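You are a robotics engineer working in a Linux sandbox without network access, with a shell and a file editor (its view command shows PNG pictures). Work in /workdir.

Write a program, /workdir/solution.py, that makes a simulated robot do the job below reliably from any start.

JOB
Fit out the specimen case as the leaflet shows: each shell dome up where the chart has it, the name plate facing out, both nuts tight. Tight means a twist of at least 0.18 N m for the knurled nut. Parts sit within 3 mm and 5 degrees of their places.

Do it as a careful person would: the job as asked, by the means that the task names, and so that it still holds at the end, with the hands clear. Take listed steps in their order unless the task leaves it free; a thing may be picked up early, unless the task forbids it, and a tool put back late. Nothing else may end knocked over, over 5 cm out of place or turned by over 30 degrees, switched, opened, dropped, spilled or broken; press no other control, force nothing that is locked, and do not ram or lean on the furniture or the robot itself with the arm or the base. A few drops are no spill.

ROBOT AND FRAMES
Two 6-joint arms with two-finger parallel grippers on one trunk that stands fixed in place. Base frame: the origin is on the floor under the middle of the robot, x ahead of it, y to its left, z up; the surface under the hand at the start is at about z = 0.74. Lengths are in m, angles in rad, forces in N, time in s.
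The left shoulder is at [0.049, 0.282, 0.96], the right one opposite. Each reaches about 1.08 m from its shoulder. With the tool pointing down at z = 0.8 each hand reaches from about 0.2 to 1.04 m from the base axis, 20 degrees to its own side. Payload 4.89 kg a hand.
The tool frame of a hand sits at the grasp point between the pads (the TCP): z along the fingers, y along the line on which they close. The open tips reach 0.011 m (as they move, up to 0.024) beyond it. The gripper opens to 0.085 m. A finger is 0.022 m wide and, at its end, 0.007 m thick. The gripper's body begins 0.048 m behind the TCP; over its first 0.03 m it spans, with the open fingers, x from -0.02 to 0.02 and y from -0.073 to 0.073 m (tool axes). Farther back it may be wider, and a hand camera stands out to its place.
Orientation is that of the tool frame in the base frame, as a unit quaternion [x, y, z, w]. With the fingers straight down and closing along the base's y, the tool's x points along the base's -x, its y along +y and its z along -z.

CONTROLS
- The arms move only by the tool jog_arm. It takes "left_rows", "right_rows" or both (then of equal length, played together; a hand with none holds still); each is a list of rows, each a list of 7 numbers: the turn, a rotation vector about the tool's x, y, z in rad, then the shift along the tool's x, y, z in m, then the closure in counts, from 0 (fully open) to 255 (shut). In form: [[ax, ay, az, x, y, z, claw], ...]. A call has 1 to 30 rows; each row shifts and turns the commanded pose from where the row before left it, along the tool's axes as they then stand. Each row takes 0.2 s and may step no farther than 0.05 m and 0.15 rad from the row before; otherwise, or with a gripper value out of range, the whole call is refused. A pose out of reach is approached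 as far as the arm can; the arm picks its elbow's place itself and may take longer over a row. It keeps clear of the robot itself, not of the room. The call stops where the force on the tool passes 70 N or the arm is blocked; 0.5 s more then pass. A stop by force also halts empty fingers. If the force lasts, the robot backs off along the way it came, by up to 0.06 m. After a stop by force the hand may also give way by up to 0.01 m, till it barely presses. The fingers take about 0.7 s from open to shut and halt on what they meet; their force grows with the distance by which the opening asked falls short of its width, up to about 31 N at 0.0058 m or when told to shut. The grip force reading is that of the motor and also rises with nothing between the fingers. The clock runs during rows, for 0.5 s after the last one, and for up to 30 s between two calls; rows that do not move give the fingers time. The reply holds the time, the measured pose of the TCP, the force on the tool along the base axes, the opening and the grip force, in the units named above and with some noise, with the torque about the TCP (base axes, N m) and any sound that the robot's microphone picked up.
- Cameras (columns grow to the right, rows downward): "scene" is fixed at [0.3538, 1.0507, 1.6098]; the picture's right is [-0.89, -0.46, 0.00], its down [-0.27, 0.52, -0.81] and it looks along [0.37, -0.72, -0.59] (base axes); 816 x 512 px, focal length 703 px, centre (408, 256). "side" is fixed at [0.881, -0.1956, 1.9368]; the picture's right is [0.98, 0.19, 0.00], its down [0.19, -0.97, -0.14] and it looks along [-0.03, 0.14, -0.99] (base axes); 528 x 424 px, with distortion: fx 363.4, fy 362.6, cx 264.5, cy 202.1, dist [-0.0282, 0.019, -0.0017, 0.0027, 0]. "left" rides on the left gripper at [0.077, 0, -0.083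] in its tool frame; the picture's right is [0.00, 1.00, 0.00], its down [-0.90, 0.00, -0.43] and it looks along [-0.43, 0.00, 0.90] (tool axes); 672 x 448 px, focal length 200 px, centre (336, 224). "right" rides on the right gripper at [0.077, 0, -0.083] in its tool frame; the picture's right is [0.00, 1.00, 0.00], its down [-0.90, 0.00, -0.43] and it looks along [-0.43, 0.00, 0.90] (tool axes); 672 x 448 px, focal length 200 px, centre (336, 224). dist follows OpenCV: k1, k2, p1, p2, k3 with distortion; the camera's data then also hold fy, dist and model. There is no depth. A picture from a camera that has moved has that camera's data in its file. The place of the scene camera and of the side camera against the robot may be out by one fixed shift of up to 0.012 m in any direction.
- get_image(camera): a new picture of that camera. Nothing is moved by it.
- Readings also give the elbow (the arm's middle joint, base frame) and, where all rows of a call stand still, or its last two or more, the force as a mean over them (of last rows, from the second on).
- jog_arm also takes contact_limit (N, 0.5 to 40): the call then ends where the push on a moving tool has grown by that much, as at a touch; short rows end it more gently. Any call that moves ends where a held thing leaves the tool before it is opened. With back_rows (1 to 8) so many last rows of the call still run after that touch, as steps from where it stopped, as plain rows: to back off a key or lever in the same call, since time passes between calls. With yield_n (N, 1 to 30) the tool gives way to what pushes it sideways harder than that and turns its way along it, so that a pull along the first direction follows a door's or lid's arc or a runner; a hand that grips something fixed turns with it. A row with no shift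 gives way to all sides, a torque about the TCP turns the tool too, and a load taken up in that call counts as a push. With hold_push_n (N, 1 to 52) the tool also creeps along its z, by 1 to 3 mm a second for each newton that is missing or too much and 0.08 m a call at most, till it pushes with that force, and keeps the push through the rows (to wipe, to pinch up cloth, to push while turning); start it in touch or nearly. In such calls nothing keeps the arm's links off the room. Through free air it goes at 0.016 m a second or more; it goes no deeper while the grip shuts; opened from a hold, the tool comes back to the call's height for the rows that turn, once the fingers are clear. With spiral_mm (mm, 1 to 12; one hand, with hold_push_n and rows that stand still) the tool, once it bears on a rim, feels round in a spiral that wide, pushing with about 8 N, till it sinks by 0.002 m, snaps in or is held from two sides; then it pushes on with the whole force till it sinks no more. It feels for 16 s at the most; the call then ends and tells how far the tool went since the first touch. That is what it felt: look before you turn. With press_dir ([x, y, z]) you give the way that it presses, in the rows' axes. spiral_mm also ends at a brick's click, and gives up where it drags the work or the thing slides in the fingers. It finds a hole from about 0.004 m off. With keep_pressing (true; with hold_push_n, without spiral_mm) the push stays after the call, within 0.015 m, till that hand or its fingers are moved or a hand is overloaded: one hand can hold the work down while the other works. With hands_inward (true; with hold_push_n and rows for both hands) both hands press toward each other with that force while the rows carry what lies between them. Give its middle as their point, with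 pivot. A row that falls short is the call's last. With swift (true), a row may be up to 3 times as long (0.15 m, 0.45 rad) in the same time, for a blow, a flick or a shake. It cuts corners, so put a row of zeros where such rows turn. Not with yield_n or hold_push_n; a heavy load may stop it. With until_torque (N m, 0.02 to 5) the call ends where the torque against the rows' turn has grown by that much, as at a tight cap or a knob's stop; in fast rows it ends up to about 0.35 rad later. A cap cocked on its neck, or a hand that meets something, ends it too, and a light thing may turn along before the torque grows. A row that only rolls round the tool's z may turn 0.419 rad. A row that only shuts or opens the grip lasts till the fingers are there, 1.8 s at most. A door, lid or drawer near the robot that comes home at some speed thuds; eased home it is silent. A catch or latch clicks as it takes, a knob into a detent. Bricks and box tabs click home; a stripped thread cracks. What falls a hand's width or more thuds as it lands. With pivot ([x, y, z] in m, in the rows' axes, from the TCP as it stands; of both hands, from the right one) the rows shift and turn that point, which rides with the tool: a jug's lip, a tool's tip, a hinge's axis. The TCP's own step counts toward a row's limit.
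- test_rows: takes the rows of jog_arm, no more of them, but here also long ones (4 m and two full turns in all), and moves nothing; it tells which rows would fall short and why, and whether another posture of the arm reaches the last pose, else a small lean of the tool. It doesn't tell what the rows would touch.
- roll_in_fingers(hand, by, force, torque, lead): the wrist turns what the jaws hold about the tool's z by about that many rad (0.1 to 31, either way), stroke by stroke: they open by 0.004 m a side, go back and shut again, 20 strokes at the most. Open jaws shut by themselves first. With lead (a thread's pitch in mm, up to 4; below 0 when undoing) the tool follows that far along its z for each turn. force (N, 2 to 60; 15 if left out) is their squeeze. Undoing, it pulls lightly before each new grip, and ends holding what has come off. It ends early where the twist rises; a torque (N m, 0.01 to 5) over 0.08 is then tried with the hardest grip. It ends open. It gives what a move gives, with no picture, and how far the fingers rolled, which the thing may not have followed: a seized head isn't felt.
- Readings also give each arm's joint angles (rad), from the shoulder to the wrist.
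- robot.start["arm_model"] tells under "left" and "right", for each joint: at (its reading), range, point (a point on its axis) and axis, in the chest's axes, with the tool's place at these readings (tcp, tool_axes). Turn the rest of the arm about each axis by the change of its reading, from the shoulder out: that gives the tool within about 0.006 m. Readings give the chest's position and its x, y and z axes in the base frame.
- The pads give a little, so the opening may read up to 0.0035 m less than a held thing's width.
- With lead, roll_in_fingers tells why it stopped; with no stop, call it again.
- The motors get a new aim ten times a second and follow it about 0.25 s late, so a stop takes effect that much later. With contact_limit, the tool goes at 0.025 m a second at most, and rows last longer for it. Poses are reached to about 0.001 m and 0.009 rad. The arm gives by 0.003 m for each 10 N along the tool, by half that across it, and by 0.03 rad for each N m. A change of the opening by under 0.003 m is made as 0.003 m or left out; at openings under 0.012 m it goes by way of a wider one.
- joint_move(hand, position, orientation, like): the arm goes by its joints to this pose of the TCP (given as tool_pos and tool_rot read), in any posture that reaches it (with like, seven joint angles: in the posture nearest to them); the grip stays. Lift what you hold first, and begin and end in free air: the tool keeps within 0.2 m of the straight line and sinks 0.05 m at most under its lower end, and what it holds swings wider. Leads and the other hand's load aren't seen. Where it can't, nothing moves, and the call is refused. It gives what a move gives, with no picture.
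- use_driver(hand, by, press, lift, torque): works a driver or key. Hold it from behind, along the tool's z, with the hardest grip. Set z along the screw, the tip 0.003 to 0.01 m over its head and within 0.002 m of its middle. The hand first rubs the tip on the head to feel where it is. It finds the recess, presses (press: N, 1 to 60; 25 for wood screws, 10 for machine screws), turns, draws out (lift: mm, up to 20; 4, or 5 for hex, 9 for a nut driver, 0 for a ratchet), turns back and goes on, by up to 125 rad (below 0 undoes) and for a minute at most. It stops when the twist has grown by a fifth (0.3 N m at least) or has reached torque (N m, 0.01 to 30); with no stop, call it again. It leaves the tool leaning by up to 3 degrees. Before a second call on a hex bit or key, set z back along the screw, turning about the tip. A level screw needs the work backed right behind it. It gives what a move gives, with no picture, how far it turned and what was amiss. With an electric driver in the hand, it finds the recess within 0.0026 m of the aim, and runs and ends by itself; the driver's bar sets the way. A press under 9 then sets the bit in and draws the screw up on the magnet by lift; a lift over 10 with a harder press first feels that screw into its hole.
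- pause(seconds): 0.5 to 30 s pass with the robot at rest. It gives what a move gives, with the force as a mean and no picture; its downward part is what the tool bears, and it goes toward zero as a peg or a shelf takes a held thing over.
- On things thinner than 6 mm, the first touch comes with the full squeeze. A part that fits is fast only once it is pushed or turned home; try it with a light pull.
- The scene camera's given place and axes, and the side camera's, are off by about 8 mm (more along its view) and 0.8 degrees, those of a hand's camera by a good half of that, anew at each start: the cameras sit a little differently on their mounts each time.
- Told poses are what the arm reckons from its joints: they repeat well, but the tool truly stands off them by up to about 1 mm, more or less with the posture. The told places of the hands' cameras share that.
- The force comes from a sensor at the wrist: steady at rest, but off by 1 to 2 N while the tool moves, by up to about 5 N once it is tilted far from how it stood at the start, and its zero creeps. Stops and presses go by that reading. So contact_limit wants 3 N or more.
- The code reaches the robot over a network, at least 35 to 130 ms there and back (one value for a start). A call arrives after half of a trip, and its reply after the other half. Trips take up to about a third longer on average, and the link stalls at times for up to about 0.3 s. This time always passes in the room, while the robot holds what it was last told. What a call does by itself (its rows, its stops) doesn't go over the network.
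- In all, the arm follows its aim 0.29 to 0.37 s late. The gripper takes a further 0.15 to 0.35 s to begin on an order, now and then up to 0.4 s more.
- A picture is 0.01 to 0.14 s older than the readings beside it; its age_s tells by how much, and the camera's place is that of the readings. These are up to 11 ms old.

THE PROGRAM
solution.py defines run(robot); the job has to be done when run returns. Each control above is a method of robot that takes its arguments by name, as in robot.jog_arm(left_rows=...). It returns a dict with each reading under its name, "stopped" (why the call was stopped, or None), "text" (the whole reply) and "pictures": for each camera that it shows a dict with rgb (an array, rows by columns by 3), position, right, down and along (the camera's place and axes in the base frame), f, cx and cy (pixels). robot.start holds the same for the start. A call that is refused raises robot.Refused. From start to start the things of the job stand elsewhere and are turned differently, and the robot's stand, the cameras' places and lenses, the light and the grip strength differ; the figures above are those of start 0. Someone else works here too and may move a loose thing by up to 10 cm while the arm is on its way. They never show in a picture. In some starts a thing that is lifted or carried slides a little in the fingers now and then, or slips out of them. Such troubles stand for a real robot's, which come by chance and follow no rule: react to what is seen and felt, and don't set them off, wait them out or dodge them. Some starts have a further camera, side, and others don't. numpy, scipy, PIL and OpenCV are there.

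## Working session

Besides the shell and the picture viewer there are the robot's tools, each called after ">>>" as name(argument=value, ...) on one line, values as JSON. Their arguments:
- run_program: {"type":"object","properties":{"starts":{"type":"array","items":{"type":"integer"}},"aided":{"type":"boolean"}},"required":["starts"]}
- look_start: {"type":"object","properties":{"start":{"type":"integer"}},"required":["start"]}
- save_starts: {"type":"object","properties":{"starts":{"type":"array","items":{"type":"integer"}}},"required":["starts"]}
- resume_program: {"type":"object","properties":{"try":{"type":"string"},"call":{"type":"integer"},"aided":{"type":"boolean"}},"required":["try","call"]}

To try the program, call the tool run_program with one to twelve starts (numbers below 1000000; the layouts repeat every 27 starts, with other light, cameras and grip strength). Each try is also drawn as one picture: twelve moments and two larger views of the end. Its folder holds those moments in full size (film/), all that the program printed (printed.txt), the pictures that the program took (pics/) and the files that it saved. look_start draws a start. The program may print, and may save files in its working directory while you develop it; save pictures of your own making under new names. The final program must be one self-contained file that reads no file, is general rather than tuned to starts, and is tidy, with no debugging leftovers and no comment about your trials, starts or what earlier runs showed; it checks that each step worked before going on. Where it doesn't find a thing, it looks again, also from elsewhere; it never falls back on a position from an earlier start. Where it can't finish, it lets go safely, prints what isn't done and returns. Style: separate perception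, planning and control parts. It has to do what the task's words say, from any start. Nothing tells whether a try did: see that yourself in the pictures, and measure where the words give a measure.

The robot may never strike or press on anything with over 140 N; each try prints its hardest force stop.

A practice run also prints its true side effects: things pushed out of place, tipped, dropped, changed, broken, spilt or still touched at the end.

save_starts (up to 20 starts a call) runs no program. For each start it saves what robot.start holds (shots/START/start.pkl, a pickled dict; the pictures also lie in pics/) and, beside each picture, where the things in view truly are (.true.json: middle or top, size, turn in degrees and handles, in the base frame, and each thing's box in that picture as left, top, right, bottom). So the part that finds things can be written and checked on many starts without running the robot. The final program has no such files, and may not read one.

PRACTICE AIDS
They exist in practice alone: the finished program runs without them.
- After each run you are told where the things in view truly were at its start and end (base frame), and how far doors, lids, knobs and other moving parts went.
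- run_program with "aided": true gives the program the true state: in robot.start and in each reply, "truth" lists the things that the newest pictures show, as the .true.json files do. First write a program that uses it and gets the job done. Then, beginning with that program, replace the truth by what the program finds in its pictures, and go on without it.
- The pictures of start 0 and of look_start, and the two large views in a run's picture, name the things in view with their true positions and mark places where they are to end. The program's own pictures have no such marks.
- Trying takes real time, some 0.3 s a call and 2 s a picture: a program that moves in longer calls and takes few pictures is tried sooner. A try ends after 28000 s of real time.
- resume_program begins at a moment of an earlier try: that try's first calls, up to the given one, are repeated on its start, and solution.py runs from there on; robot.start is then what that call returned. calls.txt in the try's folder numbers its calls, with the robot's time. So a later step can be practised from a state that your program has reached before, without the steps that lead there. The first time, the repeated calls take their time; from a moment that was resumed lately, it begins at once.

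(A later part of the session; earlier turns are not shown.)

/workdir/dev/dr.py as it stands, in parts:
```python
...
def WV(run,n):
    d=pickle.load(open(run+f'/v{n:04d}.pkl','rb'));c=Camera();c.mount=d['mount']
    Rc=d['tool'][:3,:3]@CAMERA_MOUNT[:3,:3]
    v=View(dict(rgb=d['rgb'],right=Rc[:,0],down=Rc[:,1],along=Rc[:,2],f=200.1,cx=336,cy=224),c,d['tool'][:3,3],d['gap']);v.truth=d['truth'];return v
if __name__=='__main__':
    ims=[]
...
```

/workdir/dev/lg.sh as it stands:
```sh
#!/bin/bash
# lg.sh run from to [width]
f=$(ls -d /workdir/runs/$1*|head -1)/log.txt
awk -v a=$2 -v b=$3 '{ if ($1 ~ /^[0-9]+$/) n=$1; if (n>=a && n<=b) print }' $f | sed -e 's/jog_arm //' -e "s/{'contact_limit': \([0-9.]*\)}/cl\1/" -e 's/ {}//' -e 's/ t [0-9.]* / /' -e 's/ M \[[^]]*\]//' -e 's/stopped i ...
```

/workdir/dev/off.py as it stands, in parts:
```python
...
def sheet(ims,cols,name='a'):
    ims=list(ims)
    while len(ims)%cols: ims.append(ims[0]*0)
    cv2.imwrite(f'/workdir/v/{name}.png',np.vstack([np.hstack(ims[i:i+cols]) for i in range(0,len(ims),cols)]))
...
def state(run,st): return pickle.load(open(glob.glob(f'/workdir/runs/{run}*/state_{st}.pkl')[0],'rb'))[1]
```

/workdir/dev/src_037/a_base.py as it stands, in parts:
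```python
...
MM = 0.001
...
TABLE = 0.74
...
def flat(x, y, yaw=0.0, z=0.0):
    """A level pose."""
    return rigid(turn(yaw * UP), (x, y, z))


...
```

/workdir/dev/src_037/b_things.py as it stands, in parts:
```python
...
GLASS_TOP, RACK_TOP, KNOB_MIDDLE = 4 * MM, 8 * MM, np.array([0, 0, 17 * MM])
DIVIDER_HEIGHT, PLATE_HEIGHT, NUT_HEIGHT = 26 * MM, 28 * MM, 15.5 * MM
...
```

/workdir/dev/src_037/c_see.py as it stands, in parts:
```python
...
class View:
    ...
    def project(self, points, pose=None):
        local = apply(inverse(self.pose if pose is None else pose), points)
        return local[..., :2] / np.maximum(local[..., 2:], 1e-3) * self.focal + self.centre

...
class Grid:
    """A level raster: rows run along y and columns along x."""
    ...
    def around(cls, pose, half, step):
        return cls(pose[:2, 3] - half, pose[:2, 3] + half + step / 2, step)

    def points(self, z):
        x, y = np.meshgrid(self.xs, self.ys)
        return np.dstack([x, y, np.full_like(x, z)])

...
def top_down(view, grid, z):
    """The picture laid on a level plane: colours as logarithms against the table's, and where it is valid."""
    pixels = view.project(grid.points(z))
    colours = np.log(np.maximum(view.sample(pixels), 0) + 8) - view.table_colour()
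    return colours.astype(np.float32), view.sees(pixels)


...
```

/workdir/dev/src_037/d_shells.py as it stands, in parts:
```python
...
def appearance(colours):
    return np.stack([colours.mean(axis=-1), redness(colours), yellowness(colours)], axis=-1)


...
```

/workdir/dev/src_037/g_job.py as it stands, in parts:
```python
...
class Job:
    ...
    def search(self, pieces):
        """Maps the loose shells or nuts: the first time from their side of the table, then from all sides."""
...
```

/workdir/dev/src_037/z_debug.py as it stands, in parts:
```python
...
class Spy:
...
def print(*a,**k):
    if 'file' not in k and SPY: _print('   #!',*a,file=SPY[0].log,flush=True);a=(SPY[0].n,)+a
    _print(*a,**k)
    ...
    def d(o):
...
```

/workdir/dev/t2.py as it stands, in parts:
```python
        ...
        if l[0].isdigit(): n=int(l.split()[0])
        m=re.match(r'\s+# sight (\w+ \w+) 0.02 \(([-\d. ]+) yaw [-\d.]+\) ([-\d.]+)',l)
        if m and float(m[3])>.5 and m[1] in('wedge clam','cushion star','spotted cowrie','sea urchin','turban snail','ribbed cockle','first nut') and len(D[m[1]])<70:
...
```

```bash
cd /workdir/dev; for s in 224 225 226 227 228 229 230 231 232 233 234 241; do echo "== $s"; ./lg.sh 037_start$s 0 999 130 | grep -E "# DROP (5|nut|lid)" | sed 's/(.*) in case//' | tr -d '\n' | tr -s ' '; echo; done; cat > t1.py <<'E'
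from dr import *
import os
def after(run,tag,k=0,j=1):
    n=0;hits=[]
    for l in open(run+'/log.txt'):
        if l[0].isdigit(): n=int(l.split()[0])
        if '# DROP '+tag in l: hits.append((n,np.array(re.search(r'\(([-\d. ]+) yaw',l)[1].split(),float)*MM))
    if len(hits)<=k: return None
    n,p=hits[k];vs=[m for m in range(n,n+30) if os.path.exists(run+f'/v{m:04d}.pkl')]
    return vs[j],p
def crop(run,n,p,w=260,h=190,sc=1.5,txt=''):
    v=WV(run,n);u=v.project(np.r_[p[:2],.76])
    im=cv2.getRectSubPix(v.rgb[:,:,::-1].astype(np.uint8),(w,h),(float(u[0]),float(u[1])))[::-1,::-1]
    im=cv2.resize(np.ascontiguousarray(im),None,fx=sc,fy=sc,interpolation=cv2.INTER_CUBIC);cv2.putText(im,f'{run[-3:]} {n} {txt}',(3,18),0,.6,(0,0,255),2);return im
if __name__=='__main__':
    ims=[]
    for run in sorted(glob.glob('/workdir/runs/037*')):
        for tag,k,j in(('5',0,1),('nut',0,0),('nut',1,0)):
            a=after(run,tag,k,j)
            if a: ims.append(crop(run,*a,txt=tag))
    sheet(ims,4)
E
cp t1.py dc.py; python3 dc.py
```

```text
== 224
 # DROP 5 8 (223.0 -27.8 63.9 yaw -8.80) # DROP lid 9 (7.4 58.0 63.3 yaw -1.17) # DROP nut 21 (-174.3 20.1 69.8 yaw 85.34) # DROP nut 17 (260.4 129.7 30.9 yaw 85.47)
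== 225
 # DROP 5 17 (75.2 -51.7 64.3 yaw -3.62)
== 226

== 227
 # DROP 5 8 (-275.9 -32.7 64.7 yaw -153.39) # DROP lid 11 (-0.1 -35.3 65.0 yaw -179.42) # DROP nut 21 (114.0 -82.3 71.9 yaw -91.21)
== 228
 # DROP 5 18 (53.9 -57.0 64.3 yaw 0.37)
== 229
 # DROP 5 22 (18.6 -68.3 63.4 yaw 0.78)
== 230
 # DROP 5 12 (145.3 -17.4 65.4 yaw -2.17)
== 231

== 232
 # DROP 5 12 (164.4 -22.2 63.8 yaw 1.50) # DROP nut 21 (-173.4 70.9 70.8 yaw 91.03) # DROP nut 17 (227.2 138.9 32.5 yaw 91.22)
== 233
 # DROP 5 18 (38.0 -65.7 64.6 yaw -0.76)
== 234
 # DROP 5 10 (180.1 -17.6 64.2 yaw -5.39)
== 241
 # DROP 5 15 (76.5 -61.2 64.0 yaw 0.21)
```

View /workdir/v/a.png

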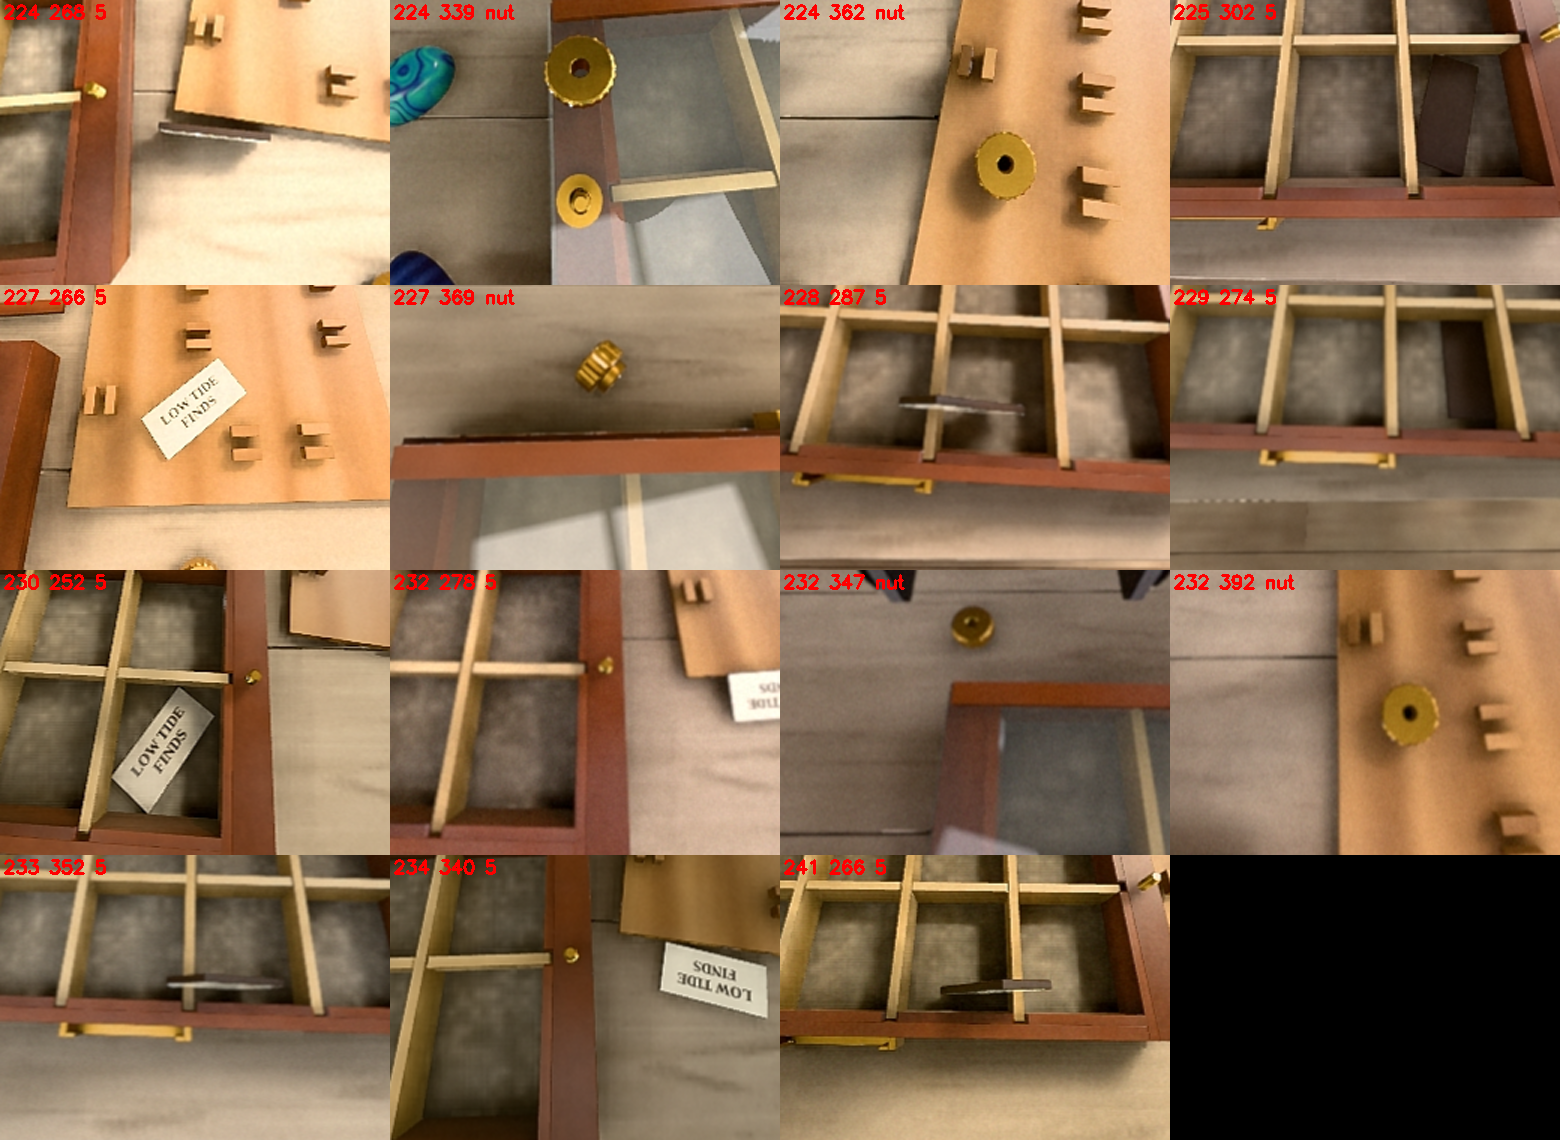

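```bash
cd /workdir/dev; cat > t1.py <<'E'
import re,glob,numpy as np
rows=[]
for f in sorted(glob.glob('/workdir/runs/03[2567]_start*/log.txt')):
    last={};L=open(f).read().split('\n')
    for i,l in enumerate(L):
        m=re.match(r'(\d+) jog_arm (\w+) (\d+) (\{.*?\}) t ([\d.]+) \[(.*?)\] .* gap ([\d.]+) ([\d.]+) (.*)',l)
        if not m: continue
        side,t,p,gap,sq=m[2],float(m[5]),np.array(eval(m[6])),float(m[7]),float(m[8])
        if 'left the tool' in m[9] and side in last:
            what=next((x for x in L[i+1:i+3] if '#!' in x),'')[6:28]
            t0,p0,g0=last.pop(side)
            if 'paua' not in what: rows.append((round(t-t0,1),round(float(np.linalg.norm((p-p0)[:2])),3),round(p[2]-p0[2],3),what))
        elif sq>17 and gap>.002: last.setdefault(side,(t,p,gap))
        else: last.pop(side,None)
for r in sorted(rows): print(*r,end=' | ')
E
python3 t1.py
```

```text
0.9 0.0 0.031 checking the young pau | 1.0 0.0 0.0  | 1.0 0.0 0.027 checking the young pau | 1.0 0.004 0.03 checking the young pau | 1.0 0.008 0.026 checking the young pau | 1.1 0.001 0.001  | 1.1 0.001 0.027 checking the young pau | 1.1 0.004 0.031 checking the young pau | 1.2 0.0 -0.0  | 1.4 0.001 0.062 placing the turban sna | 1.4 0.001 0.064 case: the right hand w | 1.4 0.006 0.064 case: the right hand w | 1.4 0.006 0.066 case: the right hand w | 1.5 0.0 0.021 lid: the right hand wa | 1.6 0.023 0.064 case: the right hand w | 1.6 0.045 0.032 placing the spotted co | 1.6 0.045 0.032 placing the turban sna | 1.7 0.014 0.053 long: the right hand w | 1.7 0.047 0.032 placing the wedge clam | 1.7 0.062 0.032 placing the ribbed coc | 1.8 0.032 0.065 case: the right hand w | 1.8 0.069 0.032 second nut: the right  | 2.0 0.085 0.032 first nut: the right h | 2.1 0.09 0.032 checking the young pau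 | 2.2 0.086 0.032 placing the spotted co | 2.3 0.069 0.064 placing the spotted co | 2.3 0.113 0.032 placing the wedge clam | 2.4 0.094 0.064 placing the ribbed coc | 2.5 0.125 0.032 placing the ribbed coc | 2.6 0.019 0.056 short divider 4: the r | 2.6 0.116 0.065 case: the right hand w | 2.7 0.01 0.063 lid: the right hand wa | 2.8 0.01 0.063 lid: the right hand wa | 2.8 0.18 0.032 placing the fan scallo | 2.9 0.036 0.056 short 4: the right han | 2.9 0.056 0.056 short divider 1: the r | 3.0 0.161 0.065 placing the violet sna | 3.3 0.199 0.033 placing the cushion st | 3.4 0.108 0.056 short divider 1: the r | 3.5 0.1 0.056 short divider 2: the r | 4.0 0.145 0.055 short divider 1: the r | 4.4 0.266 0.046 placing the fan scallo | 4.5 0.185 0.064 lid: the right hand wa | 5.0 0.148 0.056 long divider: the righ | 5.0 0.206 0.056 long divider: the righ | 5.1 0.353 0.065 placing the turban sna | 5.2 0.326 0.033 first nut: the right h | 6.0 0.336 0.034 placing the rock musse | 6.1 0.494 0.04 placing the sea urchin | 8.2 0.606 0.032 placing the ribbed coc | 8.5 0.61 0.045 placing the wedge clam | 11.4 0.138 0.047 placing the wedge clam | 
```

```bash
cd /workdir/dev; ./lg.sh 037_start226 92 128 150 | grep -E "#|TOUCH" | head -24; echo; ./lg.sh 037_start231 236 335 150 | grep -E "#" | grep -v refit | head -40; echo; ./lg.sh 037_start234 334 350 150 | grep -E "#" | head; echo;  ./lg.sh 037_start227 305 345 150 | grep -E "#" | head -12; for s in 228 233 241; do ./lg.sh 037_start$s 255 365 150 | grep -A3 -E "# DROP 5" | head -1;./lg.sh 037_start$s 255 365 150 | grep -A40 "DROP 5" | grep -E "fallen|TOUCH" | head -2; done
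```

```text
   # rack fit (815.1 -195.2 748.0 yaw 0.11) 0.85
   # DROP 0 8 (786.7 -118.8 803.7 yaw 26.35) in case (192.0 61.0 63.7 yaw 114.25)
   # refit case False (718.3 70.7 740.0 yaw -87.86) 0.92 302 moved 0.37
   # fallen 0 0.58 (791.2 -130.7 772.5 yaw 22.41) tilt [-0.36 -2.27 -0.01] from (786.7 -118.8 803.7 yaw 26.35)
113 right 6 cl4.0 [0.7912,-0.1309,0.7954] [-0.195,0.981,0.002,0.0] F [-0.3,0.2,0.6] gap 0.0177 0.1 TOUCH 4
   #! long: the fingers met a part from above
   # refit case False (718.6 70.9 740.0 yaw -87.88) 0.91 304 moved 0.29
   # fallen 0 0.59 (791.8 -130.4 772.6 yaw 22.33) tilt [ 0.29 -2.17  0.01] from (791.2 -130.7 746.5 yaw 22.41)
127 right 6 cl4.0 [0.7915,-0.1304,0.7955] [-0.193,0.981,0.003,0.001] F [-0.6,0.1,1.2] gap 0.0173 0.0 TOUCH 4
   #! long: the fingers met a part from above

   # rack fit (984.0 -522.7 748.0 yaw -73.80) 0.94
   #! short 4: the right hand was STOP 5 held thing left the tool; the commanded pose is now the measured one
   # fallen 1 0.85 (963.9 -528.7 757.8 yaw -73.10) tilt [-22.35   0.49   0.1 ] from (962.1 -494.7 805.2 yaw -67.28)
   # edges 0.00
   #! short 4: the right hand missed its grip
   # fallen 0 0.86 (964.2 -529.1 773.4 yaw -72.69) tilt [ 0.31  0.35 -0.  ] from (950.6 -532.8 756.1 yaw -73.10)
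   # part (-0.8 -0.1 41.6 yaw 0.21) 0.80 51 grip (17.9 -0.3 32.8 yaw 179.91) tilt [0.01 0.04]
   # part (0.5 -0.5 33.3 yaw 0.14) 0.84 51 grip (17.6 -0.4 30.8 yaw 179.92) tilt [0.12 0.07]
   # left 12.44 grip (17.9 -1.4 43.2 yaw -179.90)
   # left 11.50 grip (18.0 -2.0 42.3 yaw -179.90)
   # left 11.04 grip (17.5 -2.0 41.8 yaw 179.99)
   #! short 4: a divider didn't go down into its slots
   # fallen 0 0.70 (711.5 -380.5 766.0 yaw 1.11) tilt [-0.19  0.08  0.  ] from (712.2 -380.3 742.2 yaw 1.23)
   # part (0.6 0.5 42.0 yaw 0.11) 0.88 51 grip (15.7 -0.4 32.8 yaw 179.91) tilt [0.19 0.1 ]
   # part (-0.6 -0.8 33.4 yaw 0.19) 0.94 50 grip (15.7 -0.5 33.0 yaw 179.82) tilt [0.07 0.1 ]
   # part (-0.6 -0.6 33.6 yaw 0.19) 0.98 50 grip (15.7 -0.4 33.0 yaw 179.85) tilt [0.07 0.09]
   # left 12.26 grip (15.6 -1.5 45.2 yaw -179.91)
   # left 11.56 grip (16.2 -1.5 44.5 yaw 179.98)
   # left 10.86 grip (15.4 -1.9 43.8 yaw 179.98)
   #! short 4: a divider didn't go down into its slots

   # DROP 5 10 (700.3 -234.3 804.2 yaw -93.89) in case (180.1 -17.6 64.2 yaw -5.39)
   # refit case False (713.4 -54.1 740.0 yaw -88.47) 0.88 282 moved 0.48
   # fallen 1 0.88 (709.9 -309.7 743.7 yaw -103.69) tilt [-0.89 -0.26 -0.  ] from (700.3 -234.3 804.2 yaw -93.89)
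   # edges 8.12
   #! plate: the fingers found no room beside a fallen part

   # DROP lid 11 (765.1 -20.2 805.0 yaw -88.68) in case (-0.1 -35.3 65.0 yaw -179.42)
   # refit case False (728.9 -18.0 740.0 yaw 91.11) 0.75 357 moved 2.70
   # refit case True (728.9 -18.0 740.0 yaw 91.11) 0.76 357 moved 2.70
   # fallen 0 0.29 (843.5 -15.5 759.0 yaw -90.58) tilt [-12.15  -1.58  -0.17] from (765.1 -20.2 805.0 yaw -88.68)
   #! lid: a part that is not in its place wasn't found
   # refit case False (729.0 -18.0 739.8 yaw 91.10) 0.75 358 moved 0.11
   # refit case True (729.0 -18.0 739.8 yaw 91.10) 0.76 358 moved 0.11
   # fallen 0 0.29 (846.8 -7.1 755.3 yaw -88.98) tilt [-12.59   0.14   0.02] from (765.1 -20.2 805.0 yaw -88.68)
   #! lid: a part that is not in its place wasn't found
   # refit case False (728.8 -17.9 740.0 yaw 91.11) 0.75 357 moved 0.25
   # refit case True (728.8 -17.9 740.0 yaw 91.11) 0.75 357 moved 0.25
   # fallen 0 0.32 (841.8 -13.3 771.6 yaw -88.91) tilt [-19.81   0.49   0.09] from (765.1 -20.2 805.0 yaw -88.68)
   # DROP 5 18 (662.1 -99.6 804.3 yaw -92.11) in case (53.9 -57.0 64.3 yaw 0.37)
   # fallen 0 0.36 (635.2 -125.8 769.8 yaw -92.98) tilt [ 1.48  1.87 -0.02] from (662.1 -99.6 804.3 yaw -92.11)
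295 right 11 cl4.0 [0.6341,-0.1259,0.802] [0.727,0.687,-0.001,-0.001] F [-1.3,-0.1,2.3] gap 0.018 0.1 TOUCH 4
   # DROP 5 18 (669.6 -144.0 804.6 yaw -92.43) in case (38.0 -65.7 64.6 yaw -0.76)
   # fallen 0 0.42 (653.1 -209.7 783.2 yaw -91.13) tilt [-2.77  3.15  0.08] from (669.6 -144.0 804.6 yaw -92.43)
360 right 8 cl4.0 [0.6549,-0.2088,0.8297] [0.716,0.698,0.007,-0.002] F [-0.3,0.3,0.3] gap 0.0176 0.0 TOUCH 2
   # DROP 5 15 (691.4 -39.8 804.0 yaw -90.32) in case (76.5 -61.2 64.0 yaw 0.21)
   # fallen 0 0.45 (666.9 36.8 770.9 yaw -88.77) tilt [-5.86 -9.93 -0.51] from (691.4 -39.8 804.0 yaw -90.32)
274 right 6 cl4.0 [0.6682,0.0376,0.8021] [0.701,0.713,0.001,0.001] F [0.2,-0.6,0.3] gap 0.018 0.0 TOUCH 4
```

```bash
cd /workdir/dev; cat > t1.py <<'E'
from dc import *
R='/workdir/runs/037_start'
def near(run,n): return [m for m in range(n,n+20) if os.path.exists(run+f'/v{m:04d}.pkl')]
ims=[]
for s,n,p in((226,100,(.79,-.13)),(231,243,(.964,-.529)),(231,260,(.964,-.529)),(227,308,(.8,-.02))):
    vs=near(R+str(s),n)
    for m in (vs[1],vs[2]): ims.append(crop(R+str(s),m,np.array(p),390,260,1.3))
vs=near(R+'231',272);print(vs)
for m in (vs[0],vs[1]): 
    v=WV(R+'231',m);ims.append(crop(R+'231',m,v.tool[:3,3],390,260,1.3))
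vs=near(R+'231',292);print(vs)
for m in (vs[1],vs[2]): ims.append(crop(R+'231',m,np.array([.711,-.38]),390,260,1.3))
sheet(ims,4)
E
python3 t1.py
```

```text
[278, 281]
[300, 302, 304, 306, 308]
```

View /workdir/v/a.png

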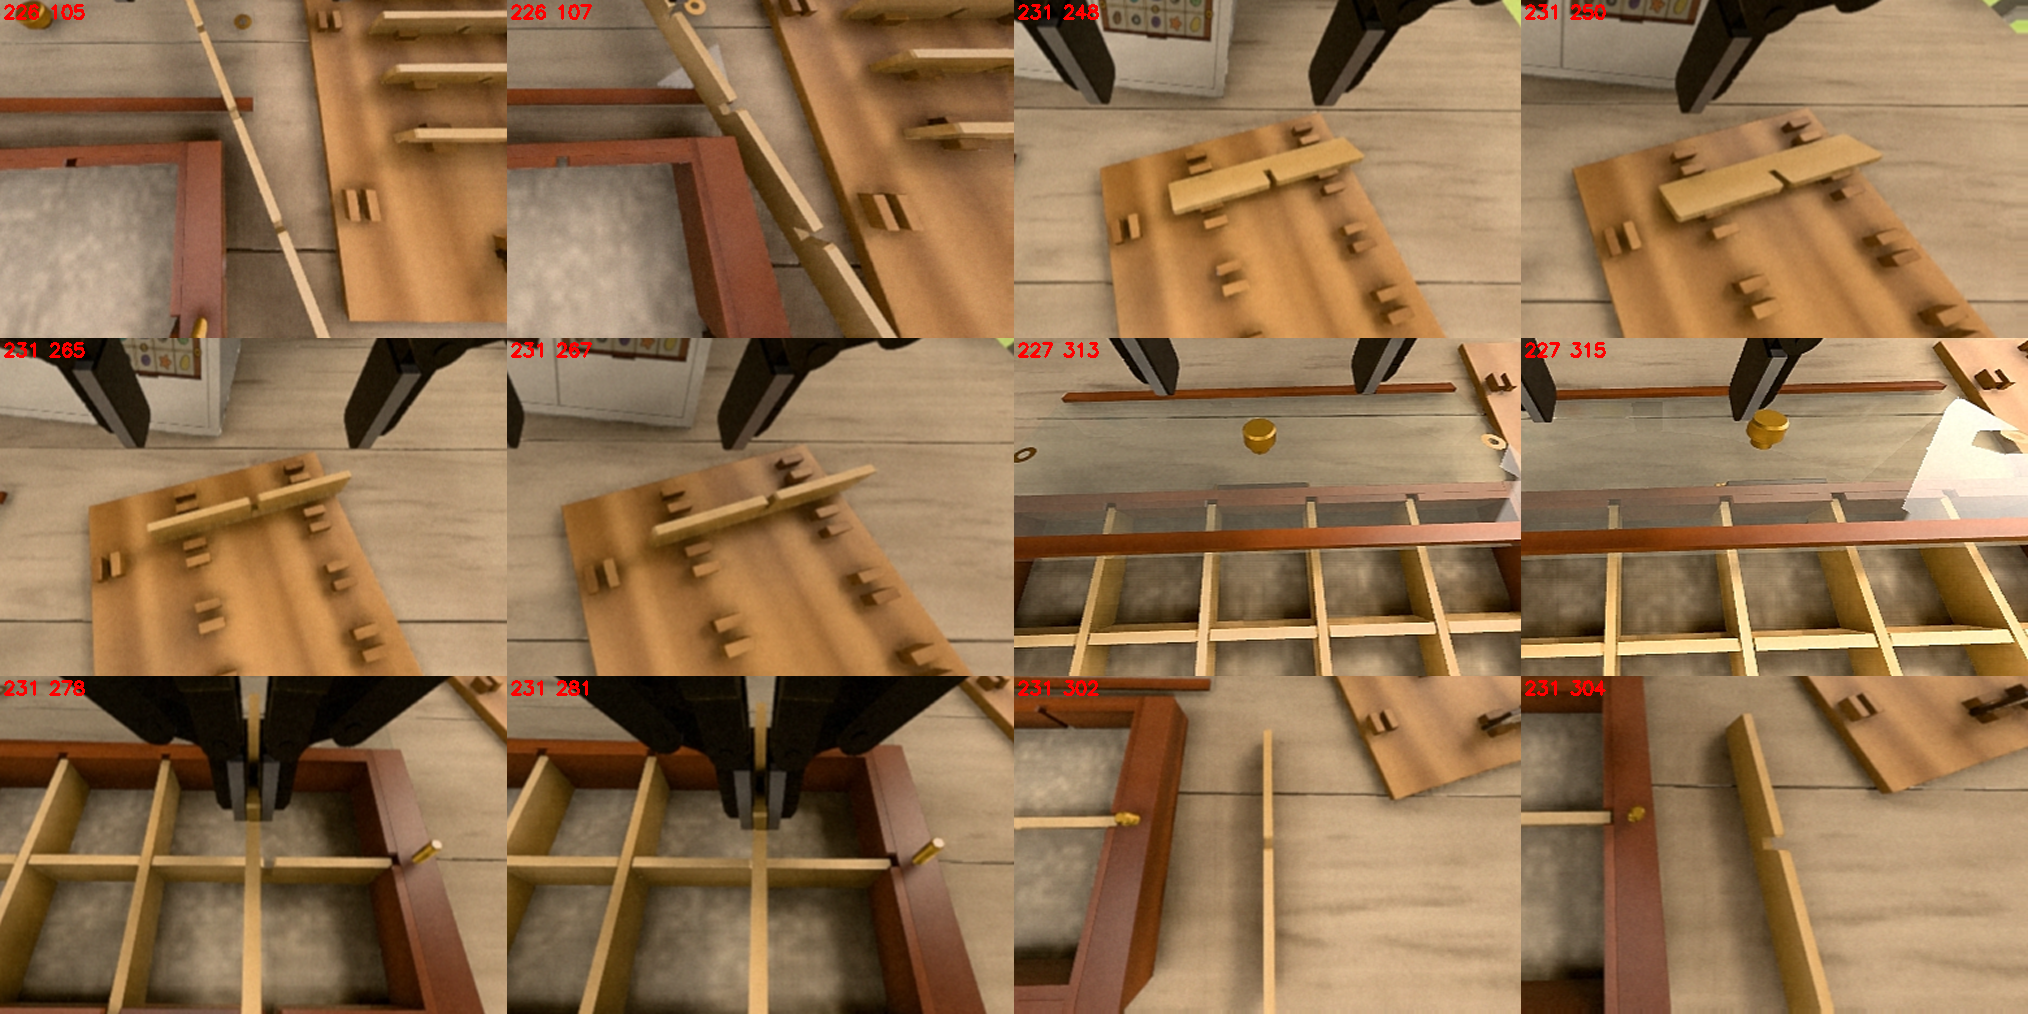

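```bash
cd /workdir/dev; for s in 224 232 233; do echo "== $s"; ./lg.sh 037_start$s 70 128 150 | grep -E "#" | grep -vE "refit|found|camera|DONE" | head -12; done; echo; ./lg.sh 037_start225 75 106 170 | grep -E "#|cl6" | grep -vE "refit|found|camera|DONE" | head; for s in 224 232; do ./lg.sh 037_start$s 335 395 150 | grep -E "sight second|rummage|found" | head -6; done;  ./lg.sh 037_start227 365 440 150 | grep -E "sight|rummage|found" | head -12
```

```text
== 224
   # rack fit (829.5 -340.6 748.0 yaw -8.06) 0.87
   # DROP 0 16 (756.8 -188.1 804.4 yaw 55.54) in case (89.8 38.8 64.4 yaw 143.20)
   # fallen 0 0.50 (781.8 -163.5 803.7 yaw 53.01) tilt [-3.22  0.35  0.01] from (756.8 -188.1 804.4 yaw 55.54)
   # part (0.5 0.1 41.3 yaw -0.19) 0.45 74 grip (-0.0 -0.1 32.8 yaw 179.89) tilt [-0.04 -0.15]
   # part (0.4 -0.5 33.8 yaw -1.86) 0.71 56 grip (0.1 1.4 15.6 yaw -179.02) tilt [-0.04 -0.25]
   # part (0.6 2.2 33.8 yaw -0.90) 0.71 56 grip (0.1 1.4 15.6 yaw -178.86) tilt [-0.02 -0.22]
   # part (0.3 2.1 33.9 yaw -0.88) 0.66 56 grip (0.1 1.4 15.6 yaw -178.83) tilt [ 0.   -0.22]
   # part (0.1 2.4 33.9 yaw -0.80) 0.66 56 grip (0.1 1.3 15.6 yaw -178.81) tilt [ 0.03 -0.24]
   # left 29.20 grip (0.2 0.9 44.8 yaw -178.86)
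   # left 28.90 grip (-0.1 1.3 44.5 yaw -178.78)
   # left 28.40 grip (0.2 1.1 44.0 yaw -178.78)
   #! long: a divider didn't go down into its slots
== 232
   # rack fit (819.9 -335.6 748.0 yaw 2.23) 0.91
   # DROP 0 19 (734.2 -121.5 804.4 yaw 79.70) in case (24.6 10.8 64.4 yaw 170.96)
   # fallen 0 0.71 (740.0 -134.4 790.5 yaw 73.79) tilt [-0.35  6.07  0.02] from (734.2 -121.5 804.4 yaw 79.70)
   # part (-1.7 0.3 41.3 yaw -0.00) 0.50 74 grip (1.7 -0.4 32.8 yaw 179.85) tilt [ 0.24 -0.03]
   # part (-1.7 -0.5 41.1 yaw -0.64) 0.51 76 grip (1.9 0.0 32.8 yaw -179.55) tilt [ 0.24 -0.2 ]
   # part (-1.7 -1.1 40.9 yaw -0.44) 0.49 76 grip (1.9 0.2 32.8 yaw -179.37) tilt [ 0.18 -0.12]
   # part (-1.8 -0.9 40.1 yaw -0.54) 0.49 76 grip (1.9 0.4 32.8 yaw -179.26) tilt [ 0.19 -0.25]
   # part (4.6 0.3 34.0 yaw 0.87) 0.59 61 grip (-0.9 -0.4 16.5 yaw 179.79) tilt [ 0.12 -0.16]
   # part (2.1 -0.9 34.0 yaw 0.05) 0.52 63 grip (-1.0 -0.3 16.5 yaw 179.78) tilt [ 0.28 -0.62]
   # part (-3.6 -0.7 34.0 yaw -0.06) 0.54 63 grip (-1.0 -0.3 16.5 yaw 179.82) tilt [ 0.29 -0.61]
   # part (-0.6 -0.0 33.8 yaw -0.19) 0.62 63 grip (-1.0 -0.1 16.5 yaw 179.96) tilt [ 0.27 -0.6 ]
   # left 7.62 grip (-0.9 0.3 24.1 yaw 179.85)
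== 233
   # rack fit (829.5 -361.6 748.0 yaw -9.26) 0.90
   # DROP 0 9 (794.8 -275.3 803.7 yaw 22.15) in case (166.3 83.4 63.7 yaw 116.92)
   # fallen 0 0.53 (827.4 -287.0 773.6 yaw 15.67) tilt [-2.97 -2.45 -0.06] from (794.8 -275.3 803.7 yaw 22.15)
   # part (-0.3 -0.2 42.9 yaw 0.01) 0.64 76 grip (0.0 -0.1 32.8 yaw -179.69) tilt [ 0.12 -0.05]
   # part (-0.4 3.0 33.4 yaw -0.87) 0.40 62 grip (0.1 -1.2 16.2 yaw -179.66) tilt [ 0.04 -0.27]
   # part (0.1 2.6 33.2 yaw -0.98) 0.42 62 grip (0.1 -1.2 16.2 yaw -179.56) tilt [ 0.09 -0.18]
   # part (0.5 3.4 33.2 yaw -0.51) 0.45 62 grip (0.1 -2.1 16.2 yaw 179.96) tilt [ 0.09 -0.14]
   # part (-0.1 2.7 32.6 yaw -0.67) 0.45 62 grip (0.1 -2.3 16.2 yaw 179.95) tilt [0.12 0.  ]
   # left 29.70 grip (0.4 -2.2 45.9 yaw 179.72)
   # left 29.50 grip (-0.1 -1.4 45.7 yaw 179.96)
   # left 29.71 grip (-0.4 -1.0 45.9 yaw 179.96)
   #! long: a divider didn't go down into its slots

   # rack fit (851.9 -335.1 748.0 yaw -15.39) 0.94
   # DROP 0 12 (793.4 -219.9 804.0 yaw 29.07) in case (163.9 78.2 64.0 yaw 118.02)
   # fallen 0 0.43 (862.9 -204.2 790.4 yaw 25.15) tilt [-3.52 11.55  0.36] from (793.4 -219.9 804.0 yaw 29.07)
   # part (-2.4 -0.5 41.4 yaw -0.71) 0.44 71 grip (2.6 0.1 32.8 yaw -179.55) tilt [-0.13 -0.17]
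   # part (-0.2 -0.2 41.3 yaw -0.26) 0.51 71 grip (2.6 0.2 32.8 yaw -179.46) tilt [-0.12 -0.18]
104 right 13 cl6 [0.7042,-0.055,0.7927] [0.716,-0.698,-0.002,-0.006] F [0.6,-1.7,4.6] gap 0.0047 33.7
   #! long: a part didn't come to rest on the walls
   # sight second nut 0.02 (717.3 -605.4 740.0 yaw 0.00) 0.83 in case (501.0 -47.5 0.0 yaw 85.58) 
   # sight second nut 0.02 (867.4 -363.7 758.1 yaw 0.00) 0.22 in case (271.6 120.7 18.1 yaw 85.58) 
   # sight second nut 0.11 (867.4 -363.7 758.1 yaw 0.00) 0.22 in case (271.6 120.7 18.1 yaw 85.58) 
   # found True
   # rummage second nut (833.3 125.8 782.0 yaw 0.00) 0.08
   #! second nut: the second nut wasn't found
   # found True first nut (853.0 77.0 740.0 yaw 0.00) second nut (842.5 -626.5 740.0 yaw 0.00)
   # sight second nut 0.02 (842.1 -625.7 740.0 yaw 0.00) 0.82 in case (521.5 128.2 0.0 yaw 91.22) 
   # sight second nut 0.02 (859.2 -351.8 748.0 yaw 0.00) 0.26 in case (247.3 139.4 8.0 yaw 91.22) 
   # sight second nut 0.11 (859.2 -351.8 748.0 yaw 0.00) 0.26 in case (247.3 139.4 8.0 yaw 91.22) 
   # sight first nut 0.02 (833.6 90.3 750.1 yaw 0.00) 0.10 in case (106.1 -107.1 10.1 yaw -91.21) 
   # sight first nut 0.11 (833.6 90.3 750.1 yaw 0.00) 0.10 in case (106.1 -107.1 10.1 yaw -91.21) 
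   # found True first nut (692.5 -296.5 740.0 yaw 0.00) second nut (835.0 89.0 740.0 yaw 0.00)
   # sight first nut 0.02 (692.1 -296.7 740.0 yaw 0.00) 0.79 in case (-277.8 42.5 0.0 yaw -91.21) 
   # sight second nut 0.02 (835.3 88.3 740.0 yaw 0.00) 0.13 in case (104.9 -107.7 0.0 yaw -91.08) 
   # sight second nut 0.11 (831.5 218.7 740.0 yaw 0.00) 0.12 in case (235.3 -106.3 0.0 yaw -91.08) 
   # found True
   # rummage second nut (686.2 171.6 782.0 yaw 0.00) 0.21
   #! second nut: the second nut wasn't found
```

```bash
cd /workdir/dev; sed -n '/^def top_down/,/^def box_points/p' src/c_see.py; cat > t1.py <<'E'
from dr import *
R='/workdir/runs/'
for run in sorted(glob.glob(R+'036_start*'))+[R+'037_start224',R+'037_start232']:
    n=0;got=[]
    for l in open(run+'/log.txt'):
        if l[0].isdigit(): n=int(l.split()[0])
        m=re.match(r'\s+# sight (\w+ nut) 0.02 \(([-\d. ]+) yaw [-\d.]+\) ([-\d.]+)',l)
        if m: got.append((n,np.array(m[2].split(),float)*MM,float(m[3])))
    rack=state(run[-12:],'lid')['rack'][1]
    for n,p,s in got[-1:] if '036' in run else [g for g in got if g[0] in(362,392)]:
        v=WV(run,n);g=Grid.around(flat(*p[:2]),.012,.5*MM);c,ok=top_down(v,g,p[2]+NUT_HEIGHT);r=np.linalg.norm(g.points(0)[...,:2]-p[:2],axis=2)
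        a=appearance(c)[(r>.005)&(r<.011)]
        g=Grid.around(rack@flat(0.03,-.08),.05,2*MM);c,ok=top_down(v,g,TABLE+RACK_TOP)
        print(run[-3:],n,s,'nut',np.median(a,axis=0).round(2),'rack',np.percentile(appearance(c)[ok],(20,50,80),axis=0).round(2).tolist() if ok.sum()>200 else '')
E
python3 t1.py
```

```text
def top_down(view, grid, z):
    """The picture laid on a level plane: colours as logarithms against the table's, and where it is valid."""
    pixels = view.project(grid.points(z))
    colours = np.log(np.maximum(view.sample(pixels), 0) + 8) - view.table_colour()
    return colours.astype(np.float32), view.sees(pixels)


def redness(colours):
    return colours[..., 0] - colours[..., 1]


def yellowness(colours):
    return (colours[..., 0] + colours[..., 1]) / 2 - colours[..., 2]


def edge_field(colours, valid):
    """Edges as complex numbers: twice their direction as the angle, and a strength that saturates."""
    smooth = cv2.GaussianBlur(colours, (0, 0), 0.7)
    slope = cv2.Sobel(smooth, -1, 1, 0) + 1j * cv2.Sobel(smooth, -1, 0, 1)
    doubled = -(slope ** 2).sum(axis=2)
    return doubled / (abs(doubled) + 0.25) * ndimage.binary_erosion(valid, iterations=2)


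# ---- Finding things roughly: a pattern of edges and colour is slid over the top-down picture.


@dataclass
class Pattern:
    height: float
    edges: list
    tint: object
    tinted: list
    plain: list
    tint_weight: float = 0.5
    emphasis: np.ndarray = field(default_factory=lambda: np.eye(3))


def box_points(x0, x1, y0, y1):
212 448 1.29 nut [-0.6   0.17  0.96] rack [[-0.43, 0.17, 0.35], [-0.3, 0.19, 0.4], [-0.21, 0.22, 0.45]]
213 447 1.31 nut [-0.9   0.16  1.38] rack [[-0.7, 0.16, 0.4], [-0.53, 0.19, 0.48], [-0.37, 0.22, 0.59]]
214 581 1.2 nut [-0.46  0.15  0.9 ] rack [[-0.77, 0.14, 0.26], [-0.35, 0.18, 0.34], [-0.13, 0.23, 0.48]]
215 535 1.26 nut [-0.7   0.18  1.4 ] rack [[-0.62, 0.2, 0.53], [-0.4, 0.22, 0.63], [-0.27, 0.26, 0.8]]
216 455 1.32 nut [-0.91  0.18  1.35] rack [[-0.51, 0.16, 0.33], [-0.35, 0.19, 0.4], [-0.25, 0.22, 0.48]]
217 502 1.11 nut [-0.62  0.15  1.06] rack [[-0.99, 0.07, -0.0], [-0.25, 0.16, 0.28], [-0.14, 0.18, 0.32]]
218 512 1.28 nut [-0.69  0.17  1.14] rack [[-0.53, 0.19, 0.44], [-0.36, 0.21, 0.49], [-0.24, 0.25, 0.58]]
219 457 1.32 nut [-0.46  0.14  0.88] rack [[-0.5, 0.15, 0.29], [-0.25, 0.18, 0.36], [-0.17, 0.22, 0.52]]
220 1236 0.47 nut [-0.63  0.25  0.6 ] rack [[-0.26, 0.17, 0.34], [-0.1, 0.19, 0.38], [-0.02, 0.22, 0.42]]
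221 572 1.28 nut [-0.85  0.18  1.44] rack [[-0.59, 0.2, 0.49], [-0.33, 0.23, 0.58], [-0.19, 0.27, 0.76]]
222 463 1.27 nut [-0.4  -0.01  0.73] rack [[-0.11, -0.03, -0.07], [0.01, -0.01, 0.02], [0.1, 0.02, 0.08]]
223 456 1.24 nut [-0.24  0.16  0.93] rack [[-0.65, 0.2, 0.53], [-0.42, 0.23, 0.62], [-0.32, 0.27, 0.78]]
224 362 0.22 nut [-0.36  0.19  1.05] rack [[-0.05, 0.16, 0.25], [0.11, 0.19, 0.32], [0.16, 0.23, 0.41]]
232 392 0.26 nut [-0.56  0.18  1.24] rack [[-0.29, 0.17, 0.33], [-0.04, 0.19, 0.39], [0.05, 0.23, 0.47]]
```

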